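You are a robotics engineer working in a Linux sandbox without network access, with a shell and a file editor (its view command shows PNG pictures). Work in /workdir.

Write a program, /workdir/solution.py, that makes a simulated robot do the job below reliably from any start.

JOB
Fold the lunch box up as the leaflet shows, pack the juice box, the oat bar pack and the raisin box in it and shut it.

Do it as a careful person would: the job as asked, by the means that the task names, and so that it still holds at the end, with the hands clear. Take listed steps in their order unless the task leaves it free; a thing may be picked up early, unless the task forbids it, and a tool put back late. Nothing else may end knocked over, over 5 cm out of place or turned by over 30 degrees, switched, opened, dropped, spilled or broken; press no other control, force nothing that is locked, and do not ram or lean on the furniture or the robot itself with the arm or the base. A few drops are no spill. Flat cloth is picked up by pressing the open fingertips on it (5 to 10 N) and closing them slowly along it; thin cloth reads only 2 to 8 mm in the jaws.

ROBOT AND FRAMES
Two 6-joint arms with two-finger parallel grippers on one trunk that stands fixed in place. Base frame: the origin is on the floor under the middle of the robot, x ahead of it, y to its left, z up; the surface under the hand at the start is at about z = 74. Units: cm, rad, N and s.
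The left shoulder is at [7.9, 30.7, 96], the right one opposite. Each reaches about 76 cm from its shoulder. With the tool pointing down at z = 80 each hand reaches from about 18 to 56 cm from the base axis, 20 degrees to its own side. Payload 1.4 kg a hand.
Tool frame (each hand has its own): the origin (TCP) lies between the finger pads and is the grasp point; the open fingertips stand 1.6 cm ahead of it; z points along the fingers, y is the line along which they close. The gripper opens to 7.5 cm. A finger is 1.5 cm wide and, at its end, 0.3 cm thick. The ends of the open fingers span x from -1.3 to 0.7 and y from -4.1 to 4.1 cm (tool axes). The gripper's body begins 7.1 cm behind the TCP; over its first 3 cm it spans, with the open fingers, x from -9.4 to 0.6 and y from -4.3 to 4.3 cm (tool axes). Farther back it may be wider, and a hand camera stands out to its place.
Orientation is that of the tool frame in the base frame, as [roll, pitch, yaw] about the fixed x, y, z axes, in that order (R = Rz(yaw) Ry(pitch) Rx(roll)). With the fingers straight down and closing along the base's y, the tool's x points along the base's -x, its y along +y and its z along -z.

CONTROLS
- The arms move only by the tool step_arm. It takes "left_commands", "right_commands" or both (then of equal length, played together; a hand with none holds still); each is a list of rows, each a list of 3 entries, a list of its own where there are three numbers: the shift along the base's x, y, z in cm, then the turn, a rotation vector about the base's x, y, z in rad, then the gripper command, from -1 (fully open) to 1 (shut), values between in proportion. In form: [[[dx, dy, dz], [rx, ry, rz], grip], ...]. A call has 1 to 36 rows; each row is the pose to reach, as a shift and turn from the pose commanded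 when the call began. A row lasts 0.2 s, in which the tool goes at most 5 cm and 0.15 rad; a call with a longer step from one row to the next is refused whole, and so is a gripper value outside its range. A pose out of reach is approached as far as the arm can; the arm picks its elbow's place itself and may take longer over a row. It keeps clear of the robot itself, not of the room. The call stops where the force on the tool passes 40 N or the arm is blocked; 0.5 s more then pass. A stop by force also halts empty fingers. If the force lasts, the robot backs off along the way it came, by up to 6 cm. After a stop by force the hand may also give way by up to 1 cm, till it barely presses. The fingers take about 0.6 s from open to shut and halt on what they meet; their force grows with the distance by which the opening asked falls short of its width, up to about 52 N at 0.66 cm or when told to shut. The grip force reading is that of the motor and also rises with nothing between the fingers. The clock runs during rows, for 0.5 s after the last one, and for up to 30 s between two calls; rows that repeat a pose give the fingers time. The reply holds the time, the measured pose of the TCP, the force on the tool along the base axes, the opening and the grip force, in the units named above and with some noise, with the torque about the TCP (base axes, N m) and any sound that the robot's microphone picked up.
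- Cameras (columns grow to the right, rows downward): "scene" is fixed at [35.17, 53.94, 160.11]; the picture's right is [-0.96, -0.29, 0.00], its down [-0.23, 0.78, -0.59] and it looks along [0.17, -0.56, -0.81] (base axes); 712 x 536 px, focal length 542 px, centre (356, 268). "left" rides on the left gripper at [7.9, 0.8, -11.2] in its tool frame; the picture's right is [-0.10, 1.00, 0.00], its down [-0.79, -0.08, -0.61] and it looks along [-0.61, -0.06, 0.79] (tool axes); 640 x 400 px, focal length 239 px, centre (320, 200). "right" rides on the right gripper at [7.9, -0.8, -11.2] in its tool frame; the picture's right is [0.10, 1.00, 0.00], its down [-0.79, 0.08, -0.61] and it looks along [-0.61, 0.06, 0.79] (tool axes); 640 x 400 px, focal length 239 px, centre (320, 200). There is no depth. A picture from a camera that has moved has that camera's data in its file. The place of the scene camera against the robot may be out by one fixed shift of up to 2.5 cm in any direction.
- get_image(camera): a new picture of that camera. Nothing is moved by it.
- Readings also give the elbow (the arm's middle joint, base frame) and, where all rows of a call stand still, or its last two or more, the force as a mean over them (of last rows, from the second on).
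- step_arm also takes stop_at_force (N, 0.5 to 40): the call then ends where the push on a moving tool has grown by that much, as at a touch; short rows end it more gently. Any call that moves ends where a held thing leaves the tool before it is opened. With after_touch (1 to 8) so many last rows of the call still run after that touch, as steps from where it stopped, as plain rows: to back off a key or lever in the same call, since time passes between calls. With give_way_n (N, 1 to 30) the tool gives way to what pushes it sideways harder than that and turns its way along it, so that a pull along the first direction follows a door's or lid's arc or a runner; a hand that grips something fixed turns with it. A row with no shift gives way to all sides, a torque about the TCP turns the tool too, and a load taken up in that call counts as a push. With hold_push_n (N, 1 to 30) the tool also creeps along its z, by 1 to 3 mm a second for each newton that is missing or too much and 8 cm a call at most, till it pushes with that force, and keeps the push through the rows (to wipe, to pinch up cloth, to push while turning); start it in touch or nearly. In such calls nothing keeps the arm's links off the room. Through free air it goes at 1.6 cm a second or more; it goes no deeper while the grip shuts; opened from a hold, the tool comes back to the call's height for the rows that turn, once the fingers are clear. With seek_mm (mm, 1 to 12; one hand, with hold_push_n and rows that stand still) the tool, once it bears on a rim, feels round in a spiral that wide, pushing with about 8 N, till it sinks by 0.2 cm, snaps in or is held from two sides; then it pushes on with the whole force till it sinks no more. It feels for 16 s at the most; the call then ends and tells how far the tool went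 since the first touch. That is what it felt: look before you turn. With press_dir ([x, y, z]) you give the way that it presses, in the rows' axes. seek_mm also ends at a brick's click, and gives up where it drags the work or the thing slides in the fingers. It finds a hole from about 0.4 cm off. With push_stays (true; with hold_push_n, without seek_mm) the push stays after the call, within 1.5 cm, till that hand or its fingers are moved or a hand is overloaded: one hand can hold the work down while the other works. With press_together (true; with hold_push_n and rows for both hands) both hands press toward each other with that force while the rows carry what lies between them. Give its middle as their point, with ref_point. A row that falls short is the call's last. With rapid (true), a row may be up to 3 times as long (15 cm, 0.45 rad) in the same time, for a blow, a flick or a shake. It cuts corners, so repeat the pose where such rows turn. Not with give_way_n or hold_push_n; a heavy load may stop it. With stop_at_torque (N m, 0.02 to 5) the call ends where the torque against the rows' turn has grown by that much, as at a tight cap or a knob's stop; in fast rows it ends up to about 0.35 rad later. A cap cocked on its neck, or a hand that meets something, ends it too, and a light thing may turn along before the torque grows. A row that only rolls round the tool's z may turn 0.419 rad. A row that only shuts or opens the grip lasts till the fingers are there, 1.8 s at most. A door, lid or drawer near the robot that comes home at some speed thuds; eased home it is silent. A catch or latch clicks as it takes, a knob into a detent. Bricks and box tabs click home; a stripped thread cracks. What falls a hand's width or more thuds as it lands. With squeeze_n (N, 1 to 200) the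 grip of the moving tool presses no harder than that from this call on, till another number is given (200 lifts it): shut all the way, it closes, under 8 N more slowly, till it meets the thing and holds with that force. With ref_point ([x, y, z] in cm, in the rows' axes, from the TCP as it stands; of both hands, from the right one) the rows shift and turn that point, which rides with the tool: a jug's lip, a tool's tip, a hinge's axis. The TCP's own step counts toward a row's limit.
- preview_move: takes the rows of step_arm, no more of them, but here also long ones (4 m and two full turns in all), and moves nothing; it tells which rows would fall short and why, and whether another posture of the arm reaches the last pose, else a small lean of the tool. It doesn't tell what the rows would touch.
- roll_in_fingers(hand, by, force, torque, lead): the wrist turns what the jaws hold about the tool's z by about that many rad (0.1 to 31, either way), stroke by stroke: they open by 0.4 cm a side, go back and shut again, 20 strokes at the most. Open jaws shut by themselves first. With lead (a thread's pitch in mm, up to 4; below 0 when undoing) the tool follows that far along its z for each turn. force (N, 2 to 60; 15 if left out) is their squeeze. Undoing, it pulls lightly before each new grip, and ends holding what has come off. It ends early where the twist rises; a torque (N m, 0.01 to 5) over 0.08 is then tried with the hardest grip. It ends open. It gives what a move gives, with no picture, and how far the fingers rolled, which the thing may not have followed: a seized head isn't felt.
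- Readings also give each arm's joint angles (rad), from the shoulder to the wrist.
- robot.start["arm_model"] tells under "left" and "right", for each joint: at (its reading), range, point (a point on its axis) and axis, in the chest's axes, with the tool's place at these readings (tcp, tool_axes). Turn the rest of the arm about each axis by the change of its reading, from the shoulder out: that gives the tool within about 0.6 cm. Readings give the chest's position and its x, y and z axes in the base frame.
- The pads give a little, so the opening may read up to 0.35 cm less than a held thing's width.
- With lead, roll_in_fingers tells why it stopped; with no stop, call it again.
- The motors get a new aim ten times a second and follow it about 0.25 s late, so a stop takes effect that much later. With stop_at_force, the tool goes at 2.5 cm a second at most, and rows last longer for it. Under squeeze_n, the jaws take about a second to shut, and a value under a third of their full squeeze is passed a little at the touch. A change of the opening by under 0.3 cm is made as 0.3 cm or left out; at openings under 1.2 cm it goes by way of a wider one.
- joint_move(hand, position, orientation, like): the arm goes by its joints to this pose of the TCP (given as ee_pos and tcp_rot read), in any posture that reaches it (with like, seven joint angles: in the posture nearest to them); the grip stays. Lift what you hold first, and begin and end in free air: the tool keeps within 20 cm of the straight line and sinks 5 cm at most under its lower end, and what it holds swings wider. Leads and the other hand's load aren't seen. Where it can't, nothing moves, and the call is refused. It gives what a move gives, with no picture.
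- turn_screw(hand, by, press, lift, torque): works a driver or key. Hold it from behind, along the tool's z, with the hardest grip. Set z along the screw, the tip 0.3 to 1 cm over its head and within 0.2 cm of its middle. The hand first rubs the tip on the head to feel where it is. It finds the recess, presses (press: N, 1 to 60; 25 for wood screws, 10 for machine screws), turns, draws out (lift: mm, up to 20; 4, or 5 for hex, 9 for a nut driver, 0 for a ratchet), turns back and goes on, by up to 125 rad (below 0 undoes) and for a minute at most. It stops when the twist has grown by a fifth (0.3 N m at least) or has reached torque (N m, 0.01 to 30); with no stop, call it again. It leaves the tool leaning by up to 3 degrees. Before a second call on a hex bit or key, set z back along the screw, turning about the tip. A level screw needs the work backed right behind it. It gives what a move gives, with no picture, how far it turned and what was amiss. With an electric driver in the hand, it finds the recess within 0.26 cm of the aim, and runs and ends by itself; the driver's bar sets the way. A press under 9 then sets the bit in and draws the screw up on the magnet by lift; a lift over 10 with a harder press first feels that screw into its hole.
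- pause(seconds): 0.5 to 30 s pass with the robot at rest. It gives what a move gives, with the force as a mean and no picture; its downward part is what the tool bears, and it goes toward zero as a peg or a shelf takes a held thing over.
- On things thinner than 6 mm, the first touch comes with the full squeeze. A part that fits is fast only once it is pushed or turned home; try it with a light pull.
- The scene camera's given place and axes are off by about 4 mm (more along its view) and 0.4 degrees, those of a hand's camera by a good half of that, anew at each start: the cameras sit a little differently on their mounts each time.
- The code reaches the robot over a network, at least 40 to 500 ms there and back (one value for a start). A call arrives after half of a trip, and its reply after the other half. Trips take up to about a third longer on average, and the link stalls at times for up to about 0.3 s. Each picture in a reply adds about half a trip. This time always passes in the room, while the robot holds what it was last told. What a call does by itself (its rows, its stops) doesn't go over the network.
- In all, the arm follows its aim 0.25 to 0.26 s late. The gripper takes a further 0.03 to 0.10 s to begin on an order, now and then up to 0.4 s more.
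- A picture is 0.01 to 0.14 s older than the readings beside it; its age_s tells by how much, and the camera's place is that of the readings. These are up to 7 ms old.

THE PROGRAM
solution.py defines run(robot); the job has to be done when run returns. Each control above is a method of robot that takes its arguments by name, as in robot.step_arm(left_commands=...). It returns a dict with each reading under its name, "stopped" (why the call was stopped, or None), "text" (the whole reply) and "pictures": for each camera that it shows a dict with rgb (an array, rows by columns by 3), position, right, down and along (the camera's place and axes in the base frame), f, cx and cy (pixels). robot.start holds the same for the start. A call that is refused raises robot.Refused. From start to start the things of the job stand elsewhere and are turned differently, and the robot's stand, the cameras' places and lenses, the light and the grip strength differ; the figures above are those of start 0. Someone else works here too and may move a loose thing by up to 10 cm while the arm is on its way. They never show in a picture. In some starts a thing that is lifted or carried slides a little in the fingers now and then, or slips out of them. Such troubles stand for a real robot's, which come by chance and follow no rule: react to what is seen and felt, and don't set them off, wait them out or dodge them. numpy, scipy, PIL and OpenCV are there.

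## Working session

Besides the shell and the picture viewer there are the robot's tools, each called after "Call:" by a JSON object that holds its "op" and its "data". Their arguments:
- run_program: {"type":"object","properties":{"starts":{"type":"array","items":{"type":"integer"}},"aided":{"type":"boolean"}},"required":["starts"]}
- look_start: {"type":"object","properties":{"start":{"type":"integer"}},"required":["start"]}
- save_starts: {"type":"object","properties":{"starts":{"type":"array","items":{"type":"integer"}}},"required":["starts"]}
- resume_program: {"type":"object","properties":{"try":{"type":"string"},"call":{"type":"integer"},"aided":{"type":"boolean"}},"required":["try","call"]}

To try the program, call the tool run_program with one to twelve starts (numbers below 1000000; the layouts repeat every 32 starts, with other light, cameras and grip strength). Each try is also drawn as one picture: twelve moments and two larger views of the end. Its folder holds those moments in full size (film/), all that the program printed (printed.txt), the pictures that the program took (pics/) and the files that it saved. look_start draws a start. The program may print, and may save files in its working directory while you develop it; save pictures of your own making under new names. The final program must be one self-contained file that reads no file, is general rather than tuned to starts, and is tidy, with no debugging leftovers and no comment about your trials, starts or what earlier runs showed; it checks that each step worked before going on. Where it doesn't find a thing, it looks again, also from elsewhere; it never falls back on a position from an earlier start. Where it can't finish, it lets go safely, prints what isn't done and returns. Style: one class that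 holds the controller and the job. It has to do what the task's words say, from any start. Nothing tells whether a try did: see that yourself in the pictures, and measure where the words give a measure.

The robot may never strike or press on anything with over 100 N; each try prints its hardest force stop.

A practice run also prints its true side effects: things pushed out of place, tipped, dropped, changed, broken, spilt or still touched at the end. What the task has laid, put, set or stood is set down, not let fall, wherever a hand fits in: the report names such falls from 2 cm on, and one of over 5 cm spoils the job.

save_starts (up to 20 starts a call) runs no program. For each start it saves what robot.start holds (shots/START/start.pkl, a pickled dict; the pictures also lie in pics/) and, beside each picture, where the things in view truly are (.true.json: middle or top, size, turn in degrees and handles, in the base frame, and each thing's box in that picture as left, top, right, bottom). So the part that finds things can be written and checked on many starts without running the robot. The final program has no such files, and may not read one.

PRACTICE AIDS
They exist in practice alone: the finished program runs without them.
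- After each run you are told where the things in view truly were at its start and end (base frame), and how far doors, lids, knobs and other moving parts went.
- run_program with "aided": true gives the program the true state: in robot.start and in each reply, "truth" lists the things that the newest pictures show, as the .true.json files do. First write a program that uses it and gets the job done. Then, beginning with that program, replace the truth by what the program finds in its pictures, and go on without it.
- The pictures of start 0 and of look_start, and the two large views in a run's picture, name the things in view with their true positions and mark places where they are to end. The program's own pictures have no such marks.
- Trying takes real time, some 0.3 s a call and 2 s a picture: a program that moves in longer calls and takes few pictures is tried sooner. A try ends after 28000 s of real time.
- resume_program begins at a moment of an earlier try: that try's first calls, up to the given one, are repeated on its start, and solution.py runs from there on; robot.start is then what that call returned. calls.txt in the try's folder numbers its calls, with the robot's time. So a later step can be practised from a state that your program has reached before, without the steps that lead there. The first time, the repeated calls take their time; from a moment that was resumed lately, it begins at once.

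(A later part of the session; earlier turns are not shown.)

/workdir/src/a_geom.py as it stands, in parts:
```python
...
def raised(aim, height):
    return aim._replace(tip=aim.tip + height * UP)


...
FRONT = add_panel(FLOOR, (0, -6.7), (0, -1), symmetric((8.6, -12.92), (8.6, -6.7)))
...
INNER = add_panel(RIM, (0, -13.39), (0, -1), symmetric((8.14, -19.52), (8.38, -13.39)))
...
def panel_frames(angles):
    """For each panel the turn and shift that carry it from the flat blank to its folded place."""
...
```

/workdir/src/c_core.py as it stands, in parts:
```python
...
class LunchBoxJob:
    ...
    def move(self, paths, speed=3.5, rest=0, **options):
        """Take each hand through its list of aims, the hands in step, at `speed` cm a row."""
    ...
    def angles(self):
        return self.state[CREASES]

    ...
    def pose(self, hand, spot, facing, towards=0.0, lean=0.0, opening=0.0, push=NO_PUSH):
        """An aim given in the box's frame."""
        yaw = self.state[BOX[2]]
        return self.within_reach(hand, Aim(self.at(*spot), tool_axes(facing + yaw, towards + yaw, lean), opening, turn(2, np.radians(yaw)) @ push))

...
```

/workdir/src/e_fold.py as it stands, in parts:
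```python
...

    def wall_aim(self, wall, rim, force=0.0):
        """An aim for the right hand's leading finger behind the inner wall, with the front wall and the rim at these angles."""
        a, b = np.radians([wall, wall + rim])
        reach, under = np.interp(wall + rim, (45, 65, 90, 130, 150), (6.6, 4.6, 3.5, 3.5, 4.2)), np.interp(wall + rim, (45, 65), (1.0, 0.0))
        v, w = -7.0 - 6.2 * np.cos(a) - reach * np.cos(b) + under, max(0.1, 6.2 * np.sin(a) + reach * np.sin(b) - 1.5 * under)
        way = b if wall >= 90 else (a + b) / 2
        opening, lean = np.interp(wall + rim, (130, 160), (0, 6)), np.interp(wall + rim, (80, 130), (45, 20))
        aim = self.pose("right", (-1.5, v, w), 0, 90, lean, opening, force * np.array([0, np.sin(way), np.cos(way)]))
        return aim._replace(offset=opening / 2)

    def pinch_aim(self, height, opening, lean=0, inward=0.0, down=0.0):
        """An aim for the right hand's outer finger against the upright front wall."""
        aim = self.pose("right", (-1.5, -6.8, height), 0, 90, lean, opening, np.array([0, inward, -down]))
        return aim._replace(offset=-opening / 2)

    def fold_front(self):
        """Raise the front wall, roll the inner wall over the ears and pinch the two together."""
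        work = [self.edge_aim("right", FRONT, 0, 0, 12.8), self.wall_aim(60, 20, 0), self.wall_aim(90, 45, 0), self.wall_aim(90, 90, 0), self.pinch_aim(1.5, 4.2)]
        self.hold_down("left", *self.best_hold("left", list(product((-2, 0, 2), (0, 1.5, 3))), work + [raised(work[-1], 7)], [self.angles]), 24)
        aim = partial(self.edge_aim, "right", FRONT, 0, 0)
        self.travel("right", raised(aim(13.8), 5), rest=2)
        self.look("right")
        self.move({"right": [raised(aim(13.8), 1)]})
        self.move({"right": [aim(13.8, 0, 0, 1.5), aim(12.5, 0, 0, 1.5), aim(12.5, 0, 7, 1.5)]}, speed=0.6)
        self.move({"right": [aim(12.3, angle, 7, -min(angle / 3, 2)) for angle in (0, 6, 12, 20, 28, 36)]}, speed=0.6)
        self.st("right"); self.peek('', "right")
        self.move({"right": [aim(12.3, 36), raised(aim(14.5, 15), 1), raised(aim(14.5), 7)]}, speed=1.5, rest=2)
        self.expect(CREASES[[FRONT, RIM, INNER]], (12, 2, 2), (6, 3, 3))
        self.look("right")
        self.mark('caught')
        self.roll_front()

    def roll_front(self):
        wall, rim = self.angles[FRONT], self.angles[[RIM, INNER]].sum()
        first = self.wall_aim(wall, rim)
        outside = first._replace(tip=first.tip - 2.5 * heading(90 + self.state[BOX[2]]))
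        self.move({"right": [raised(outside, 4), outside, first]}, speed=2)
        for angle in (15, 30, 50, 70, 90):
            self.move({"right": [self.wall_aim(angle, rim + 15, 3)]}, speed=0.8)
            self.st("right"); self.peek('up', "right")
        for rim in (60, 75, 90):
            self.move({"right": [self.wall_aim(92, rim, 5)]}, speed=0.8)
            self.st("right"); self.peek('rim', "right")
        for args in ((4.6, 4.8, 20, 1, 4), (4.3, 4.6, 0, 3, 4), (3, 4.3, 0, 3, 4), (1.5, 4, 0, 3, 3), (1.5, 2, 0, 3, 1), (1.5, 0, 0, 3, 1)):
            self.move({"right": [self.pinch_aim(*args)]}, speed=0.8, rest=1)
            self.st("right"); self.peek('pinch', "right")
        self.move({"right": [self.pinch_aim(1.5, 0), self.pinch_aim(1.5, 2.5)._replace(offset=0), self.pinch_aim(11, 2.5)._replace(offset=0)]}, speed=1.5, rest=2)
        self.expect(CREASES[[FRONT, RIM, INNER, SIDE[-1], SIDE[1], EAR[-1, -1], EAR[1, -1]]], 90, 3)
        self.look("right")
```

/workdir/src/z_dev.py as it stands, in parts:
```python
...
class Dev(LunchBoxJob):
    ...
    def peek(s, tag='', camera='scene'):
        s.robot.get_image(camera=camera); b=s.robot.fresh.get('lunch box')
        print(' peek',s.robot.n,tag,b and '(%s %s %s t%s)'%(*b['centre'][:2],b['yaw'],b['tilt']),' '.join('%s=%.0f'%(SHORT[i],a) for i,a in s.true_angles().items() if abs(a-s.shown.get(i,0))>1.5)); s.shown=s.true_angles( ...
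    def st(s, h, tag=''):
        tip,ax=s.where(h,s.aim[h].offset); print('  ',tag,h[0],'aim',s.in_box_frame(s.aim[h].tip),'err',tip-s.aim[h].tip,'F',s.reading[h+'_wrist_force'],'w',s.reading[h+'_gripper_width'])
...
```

Call:
{"op": "resume_program", "data": {"try": "039_start22", "call": 195, "aided": true}}

```text
start 22: the program ran to its end; ended at 558 s after 34 calls; force stops 0; side effects: none; picture: runs/041_start22/film.png
truly, at the start (base frame, cm): lunch box middle [38.9, 14.1, 74.1], turned 13.0 degrees; juice box middle [52.2, -18.5, 75.5], turned -35.0 degrees; lunch box inside top [38.9, 14.2, 74.2], turned 13.0 degrees; oat bar pack middle [36.4, -24.3, 74.9], turned -127.0 degrees; raisin box middle [22.9, -16.9, 75.0], turned 37.0 degrees; lunch box left side middle [27.5, 11.4, 74.1], turned to -0.0 degrees (shut 90.0, open 0.0); lunch box left front ear middle [29.6, 2.3, 74.1], turned to -0.0 degrees (shut 90.0, open 0.0); lunch box left back ear middle [25.4, 20.6, 74.1], turned to 0.0 degrees (shut 90.0, open 0.0); lunch box front wall middle [41.1, 4.5, 74.1], turned to -0.0 degrees (shut 90.0, open 0.0); lunch box back wall middle [36.7, 23.6, 74.1], turned to -0.0 degrees (shut 90.0, open 0.0); lunch box wall top middle [41.9, 1.2, 74.1], turned to -0.0 degrees (shut 90.0, open 0.0); lunch box inner wall middle [42.6, -2.0, 74.1], turned to -0.0 degrees (shut 90.0, open 0.0); lunch box right side middle [50.3, 16.7, 74.1], turned to -0.0 degrees (shut 90.0, open 0.0); lunch box left lid wing middle [24.2, 30.8, 74.1], turned to 0.0 degrees (shut 90.0, open 0.0); lunch box lid middle [34.6, 32.8, 74.1], turned to 0.0 degrees (shut 90.0, open 0.0); lunch box right front ear middle [52.4, 7.5, 74.1], turned to -0.0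 degrees (shut 90.0, open 0.0)
truly, at the end (base frame, cm): lunch box middle [40.7, 17.7, 74.1], turned -1.0 degrees; juice box middle [52.2, -18.5, 75.5], turned -35.0 degrees; lunch box inside top [40.7, 17.9, 74.2], turned -1.0 degrees; oat bar pack middle [36.4, -24.3, 74.9], turned -127.0 degrees; raisin box middle [22.9, -16.9, 75.0], turned 37.0 degrees; lunch box left lid wing middle [30.6, 37.6, 74.1], turned to 0.1 degrees (shut 90.0, open 0.0); lunch box left back ear middle [34.8, 24.5, 77.5], turned to 86.3 degrees (shut 90.0, open 0.0); lunch box left side middle [31.7, 17.9, 77.2], turned to 82.5 degrees (shut 90.0, open 0.0); lunch box lid middle [41.2, 37.0, 74.1], turned to -0.0 degrees (shut 90.0, open 0.0); lunch box back wall middle [40.9, 27.6, 74.1], turned to 0.0 degrees (shut 90.0, open 0.0); lunch box lid flap middle [41.4, 46.0, 74.1], turned to 0.0 degrees (shut 90.0, open 0.0); lunch box right back ear middle [47.0, 24.3, 77.6], turned to 86.2 degrees (shut 90.0, open 0.0); lunch box left front ear middle [34.5, 11.3, 77.5], turned to 87.0 degrees (shut 90.0, open 0.0); lunch box right lid wing middle [51.7, 37.1, 74.1], turned to 0.0 degrees (shut 90.0, open 0.0); lunch box inner wall middle [40.5, 7.6, 82.4], turned to 36.5 degrees (shut 90.0, open 0.0); lunch box right side middle [49.8, 17.5, 77.2], turned to 81.7 degrees (shut 90.0, open 0.0)
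truly, parts that move: lunch box left side turns from 90 (shut) to 0 (open) degrees: -0 at the start, -0 to 83.3 on the way, 82.5 at the end; lunch box left front ear turns from 90 (shut) to 0 (open) degrees: -0 at the start, -0 to 115.5 on the way, 87 at the end; lunch box left back ear turns from 90 (shut) to 0 (open) degrees: 0 at the start, 0 to 86.4 on the way, 86.3 at the end; lunch box front wall turns from 90 (shut) to 0 (open) degrees: -0 at the start, -0 to 93.4 on the way, 52.1 at the end; lunch box back wall turns from 90 (shut) to 0 (open) degrees: -0 at the start, -0 to 0.2 on the way, 0 at the end; lunch box wall top turns from 90 (shut) to 0 (open) degrees: -0 at the start, -0 to 28 on the way, 12.8 at the end; lunch box inner wall turns from 90 (shut) to 0 (open) degrees: -0 at the start, -0 to 67.7 on the way, 36.5 at the end; lunch box right side turns from 90 (shut) to 0 (open) degrees: -0 at the start, -0 to 82.3 on the way, 81.7 at the end
    r aim [ -1.5 -15.2   5.7] err [-0.   0.7  1. ] F [-2.4, -1.2, -1.2] w 0.0
 peek 198 up (40.6 17.8 -1.0 t0) S-=83 S+=78 Ef-=87 Eb-=86 Ef+=87 Eb+=86 F=17 R=13 I=44
    r aim [ -1.5 -13.4   7.1] err [0.  0.9 1.1] F [-2.4, -2.7, 0.3] w 0.0
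 peek 200 up (40.6 17.8 -1.0 t0) F=27 R=15 I=49
    r aim [ -1.5 -10.6   8.2] err [0.  1.2 1.3] F [-0.6, -0.5, 0.7] w 0.0
 peek 202 up (40.6 17.8 -1.0 t0) F=43 R=17 I=53
    r aim [-1.5 -7.6  9. ] err [0.  1.5 0.9] F [-2.9, -4.7, -0.4] w 0.0
 peek 204 up (40.6 17.8 -1.0 t0) F=62
    r aim [-1.5 -4.4  8.8] err [0.1 0.9 0.2] F [-3.2, -4.0, 0.4] w 1.1
 peek 206 up (40.6 17.8 -1.0 t0) F=76 I=59
    r aim [-1.5 -3.1  8.2] err [0.1 1.  0.9] F [4.1, 3.7, 6.2] w 4.36
 peek 208 rim (40.6 17.8 -1.0 t0) Ef+=90 F=86 I=56
    r aim [-1.5 -2.7  7.1] err [0.3 0.9 2.3] F [2.8, 2.4, 10.0] w 6.01
 peek 210 rim (40.6 17.8 -1.0 t0) Ef+=86 F=77 R=22 I=67
    r aim [-1.5 -2.6  6. ] err [0.3 0.8 3.2] F [-3.1, -2.4, 12.8] w 6.01
 peek 212 rim (40.6 17.8 -1.0 t0) 
    r aim [-1.5 -6.8  4.6] err [0.3 1.7 2.1] F [1.5, 1.6, 9.7] w 4.79
 peek 214 pinch (40.6 17.8 -1.0 t0) S+=81 Ef-=112 Ef+=109 F=93 R=20 I=65
    r aim [-1.5 -6.8  4.3] err [-1.   0.7  0.5] F [2.2, 1.2, 5.4] w 4.48
 peek 216 pinch (40.6 17.8 -1.0 t0) Ef-=116
    r aim [-1.5 -6.8  3. ] err [0.4 2.2 3.8] F [1.2, -0.9, 14.5] w 4.18
 peek 218 pinch (40.6 17.8 -1.0 t0) 
    r aim [-1.5 -6.8  1.5] err [0.5 2.4 5.2] F [-1.9, -4.5, 14.5] w 3.89
 peek 220 pinch (40.6 17.8 -1.0 t0) R=25 I=61
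    r aim [-1.5 -6.8  1.5] err [1.8 4.  7.8] F [-4.5, -8.0, 15.5] w 1.94
 peek 222 pinch (40.6 17.8 -1.0 t0) R=27 I=59
    r aim [-1.5 -6.8  1.5] err [0.4 2.6 5.1] F [-6.5, -8.3, 10.1] w 0.0
 peek 224 pinch (40.6 17.8 -1.0 t0) 
 look 226 r 149/176 box [40.5 17.8 -1.3] (40.6 17.8 -1.0 t0) S-=82 S+=82 Ef-=87 Ef+=87 F=70 R=15 I=41
== front call 229 t 558.4
```

```bash
cd /workdir; cat > /tmp/p.py <<'E'
import re
s=open('src/e_fold.py').read()
a=s.index('    def wall_aim('); b=s.index('    def pinch_aim(')
s=s[:a]+'''    def wall_aim(self, v, w, opening=0.0, inward=0.0, up=0.0):
        """An aim for the right hand's leading finger behind the inner wall."""
        return self.pose("right", (-1.5, v, w), 0, 90, 45, opening, np.array([0, inward, up]))._replace(offset=opening / 2)

'''+s[b:]
s=s.replace("self.wall_aim(60, 20, 0), self.wall_aim(90, 45, 0), self.wall_aim(90, 90, 0), self.pinch_aim(1.5, 4.2)","self.wall_aim(-11, 7.5, 6), self.pinch_aim(4, 6, 45), self.pinch_aim(4, 5, 20), self.pinch_aim(1.5, 4.2)")
a=s.index('        wall, rim = self.angles[FRONT]'); b=s.index('        for args in')
s=s[:a]+'''        turns, shifts = panel_frames(self.angles)
        _, v, w = turns[INNER] @ (0, -19.52, 0) + shifts[INNER]
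        outside, under = self.wall_aim(v - 1.5, max(0.1, w - 1.6)), self.wall_aim(v + 0.8, max(0.1, w - 1.6), 0, 0.7)
        self.move({"right": [raised(outside, 4), outside, under]}, speed=2)
        for args in ((-15.5, 4.5, 0, 0.8, 1.2), (-13, 6.3, 3, 1.2, 1.2), (-10.5, 7.4, 6, 1.5, 0.7), (-6, 7.8, 6, 2, 0)):
            self.move({"right": [self.wall_aim(*args)]}, speed=0.8)
            self.st("right"); self.peek('up', "right")
'''+s[b:]
s=s.replace("(4.6, 4.8, 20, 1, 4), (4.3, 4.6, 0, 3, 4), (3, 4.3, 0, 3, 4), (1.5, 4, 0, 3, 3), (1.5, 2, 0, 3, 1), (1.5, 0, 0, 3, 1)","(3.8, 6, 45, 4, 1), (4.2, 5.2, 25, 4, 2), (4.2, 4.6, 0, 4, 3), (3, 4.3, 0, 3, 3), (1.5, 4, 0, 3, 3), (1.5, 2, 0, 3, 1), (1.5, 0, 0, 3, 1)")
open('src/e_fold.py','w').write(s)
E
python3 /tmp/p.py; ./mk f4
```

```text
(no output)
```

Call:
{"op": "resume_program", "data": {"try": "039_start22", "call": 195, "aided": true}}

```text
start 22: the program ran to its end; ended at 554 s after 28 calls; force stops 0; side effects: none; picture: runs/042_start22/film.png
truly, at the start (base frame, cm): lunch box middle [38.9, 14.1, 74.1], turned 13.0 degrees; juice box middle [52.2, -18.5, 75.5], turned -35.0 degrees; lunch box inside top [38.9, 14.2, 74.2], turned 13.0 degrees; oat bar pack middle [36.4, -24.3, 74.9], turned -127.0 degrees; raisin box middle [22.9, -16.9, 75.0], turned 37.0 degrees; lunch box left side middle [27.5, 11.4, 74.1], turned to -0.0 degrees (shut 90.0, open 0.0); lunch box left front ear middle [29.6, 2.3, 74.1], turned to -0.0 degrees (shut 90.0, open 0.0); lunch box left back ear middle [25.4, 20.6, 74.1], turned to 0.0 degrees (shut 90.0, open 0.0); lunch box front wall middle [41.1, 4.5, 74.1], turned to -0.0 degrees (shut 90.0, open 0.0); lunch box back wall middle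 [36.7, 23.6, 74.1], turned to -0.0 degrees (shut 90.0, open 0.0); lunch box wall top middle [41.9, 1.2, 74.1], turned to -0.0 degrees (shut 90.0, open 0.0); lunch box inner wall middle [42.6, -2.0, 74.1], turned to -0.0 degrees (shut 90.0, open 0.0); lunch box right side middle [50.3, 16.7, 74.1], turned to -0.0 degrees (shut 90.0, open 0.0); lunch box left lid wing middle [24.2, 30.8, 74.1], turned to 0.0 degrees (shut 90.0, open 0.0); lunch box lid middle [34.6, 32.8, 74.1], turned to 0.0 degrees (shut 90.0, open 0.0); lunch box right front ear middle [52.4, 7.5, 74.1], turned to -0.0 degrees (shut 90.0, open 0.0)
truly, at the end (base frame, cm): lunch box middle [40.6, 17.8, 74.1], turned -2.0 degrees; juice box middle [52.2, -18.5, 75.5], turned -35.0 degrees; lunch box inside top [40.6, 17.9, 74.2], turned -2.0 degrees; oat bar pack middle [36.4, -24.3, 74.9], turned -127.0 degrees; raisin box middle [22.9, -16.9, 75.0], turned 37.0 degrees; lunch box left back ear middle [33.6, 24.7, 78.1], turned to 86.2 degrees (shut 90.0, open 0.0); lunch box left lid wing middle [30.6, 37.8, 74.1], turned to 0.1 degrees (shut 90.0, open 0.0); lunch box left side middle [30.8, 18.1, 76.9], turned to 65.6 degrees (shut 90.0, open 0.0); lunch box lid middle [41.2, 37.1, 74.1], turned to -0.0 degrees (shut 90.0, open 0.0); lunch box back wall middle [40.9, 27.6, 74.1], turned to 0.0 degrees (shut 90.0, open 0.0); lunch box lid flap middle [41.5, 46.1, 74.1], turned to 0.0 degrees (shut 90.0, open 0.0); lunch box right back ear middle [48.1, 24.3, 78.1], turned to 86.1 degrees (shut 90.0, open 0.0); lunch box left front ear middle [33.3, 11.5, 78.1], turned to 87.9 degrees (shut 90.0, open 0.0); lunch box inner wall middle [40.4, 9.0, 83.2], turned to 27.1 degrees (shut 90.0, open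 0.0); lunch box right lid wing middle [51.8, 37.1, 74.1], turned to 0.0 degrees (shut 90.0, open 0.0); lunch box wall top middle [40.4, 8.5, 80.0], turned to 6.8 degrees (shut 90.0, open 0.0)
truly, parts that move: lunch box left side turns from 90 (shut) to 0 (open) degrees: -0 at the start, -0 to 83.3 on the way, 65.6 at the end; lunch box left front ear turns from 90 (shut) to 0 (open) degrees: -0 at the start, -0 to 150.9 on the way, 87.9 at the end; lunch box left back ear turns from 90 (shut) to 0 (open) degrees: 0 at the start, 0 to 86.4 on the way, 86.2 at the end; lunch box front wall turns from 90 (shut) to 0 (open) degrees: -0 at the start, -0 to 114.7 on the way, 65.9 at the end; lunch box back wall turns from 90 (shut) to 0 (open) degrees: -0 at the start, -0 to 0.2 on the way, 0 at the end; lunch box wall top turns from 90 (shut) to 0 (open) degrees: -0 at the start, -0 to 16.5 on the way, 6.8 at the end; lunch box inner wall turns from 90 (shut) to 0 (open) degrees: -0 at the start, -0 to 51.8 on the way, 27.1 at the end; lunch box right side turns from 90 (shut) to 0 (open) degrees: -0 at the start, -0 to 79 on the way, 64.8 at the end
    r aim [ -1.5 -15.5   4.5] err [-0.1  0.2  0.3] F [-1.3, -0.7, -1.3] w 0.0
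 peek 198 up (40.6 17.8 -1.0 t0) S-=83 S+=78 Ef-=87 Eb-=86 Ef+=87 Eb+=86 F=11 R=12 I=40
    r aim [ -1.5 -13.    6.3] err [-0.1  0.3  0.6] F [-0.4, -1.3, -0.4] w 2.99
 peek 200 up (40.6 17.8 -1.0 t0) F=25 R=16 I=51
    r aim [ -1.5 -10.5   7.4] err [0.  0.5 0.9] F [-2.5, -1.6, 1.4] w 5.96
 peek 202 up (40.6 17.8 -1.0 t0) F=44
    r aim [-1.5 -6.   7.8] err [0.1 0.7 1.1] F [-4.4, -4.7, 1.7] w 5.96
 peek 204 up (40.6 17.8 -1.0 t0) F=75 I=49
    r aim [-1.5 -6.8  3.8] err [0.  0.6 0.6] F [-1.3, -4.7, 0.8] w 5.98
 peek 206 pinch (40.6 17.8 -1.0 t0) S-=80 Ef-=120 Ef+=117 F=95 R=13 I=44
    r aim [-1.5 -6.8  4.2] err [0.2 1.8 0.8] F [-1.8, -3.0, 2.2] w 5.13
 peek 208 pinch (40.6 17.8 -1.0 t0) S-=74 S+=74 Ef-=142 Ef+=142 F=108 I=45
    r aim [-1.5 -6.8  4.2] err [-1.8  0.3 -1.9] F [1.9, -0.7, 0.9] w 4.54
 peek 210 pinch (40.6 17.8 -1.0 t0) S-=69 S+=69 Ef-=149 Ef+=149 F=114 I=43
    r aim [-1.5 -6.8  3. ] err [0.7 2.9 2.8] F [0.9, -1.1, 9.8] w 4.27
 peek 212 pinch (40.6 17.8 -1.0 t0) 
    r aim [-1.5 -6.8  1.5] err [0.8 3.1 4.2] F [-1.3, -1.7, 11.7] w 3.98
 peek 214 pinch (40.6 17.8 -1.0 t0) 
    r aim [-1.5 -6.8  1.5] err [2.1 4.3 6.5] F [2.9, 0.9, 11.8] w 2.0
 peek 216 pinch (40.6 17.8 -1.0 t0) Ef-=151 Ef+=151 I=52
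    r aim [-1.5 -6.8  1.5] err [0.8 3.4 4.8] F [-4.6, -5.4, 9.4] w 0.0
 peek 218 pinch (40.6 17.9 -2.0 t0) Ef-=148 Ef+=148 R=13 I=40
 look 220 r 122/149 box [40.5 17.8 -1.4] (40.6 17.9 -2.0 t0) S-=66 S+=65 Ef-=88 Ef+=88 F=82 R=7 I=27
== front call 223 t 554.1
```

```bash
cd /workdir && ls && ls src dev && wc -l src/*.py
```

```text
__pycache__
dev
mk
mont
pics
runs
shots
solution.py
src
start0
dev:
arms.py
body.py
body2.py
cal.pkl
coll.py
e1.py
e2.py
e3.py
e4.py
e5.py
f1.py
f2.py
f3.py
f4.py
f5.py
f6.py
f7.py
geo0.py
kin.py
lib0.py
off.py
opt.py
opt2.py
poses.pkl
scenes0.png
scenes1.png
scenes2.png
scenes3.png
showfit.py
span.py
stiff.py
t1.py
t10.py
t11.py
t12.py
t2.py
t3.py
t4.py
t5.py
t6.py
t7.py
t8.py
top.py
v.png
vis.py

src:
a_geom.py
b_vis.py
c_core.py
d_job.py
e_fold.py
z_dev.py
  272 src/a_geom.py
  136 src/b_vis.py
  301 src/c_core.py
   23 src/d_job.py
  251 src/e_fold.py
   50 src/z_dev.py
 1033 total
```

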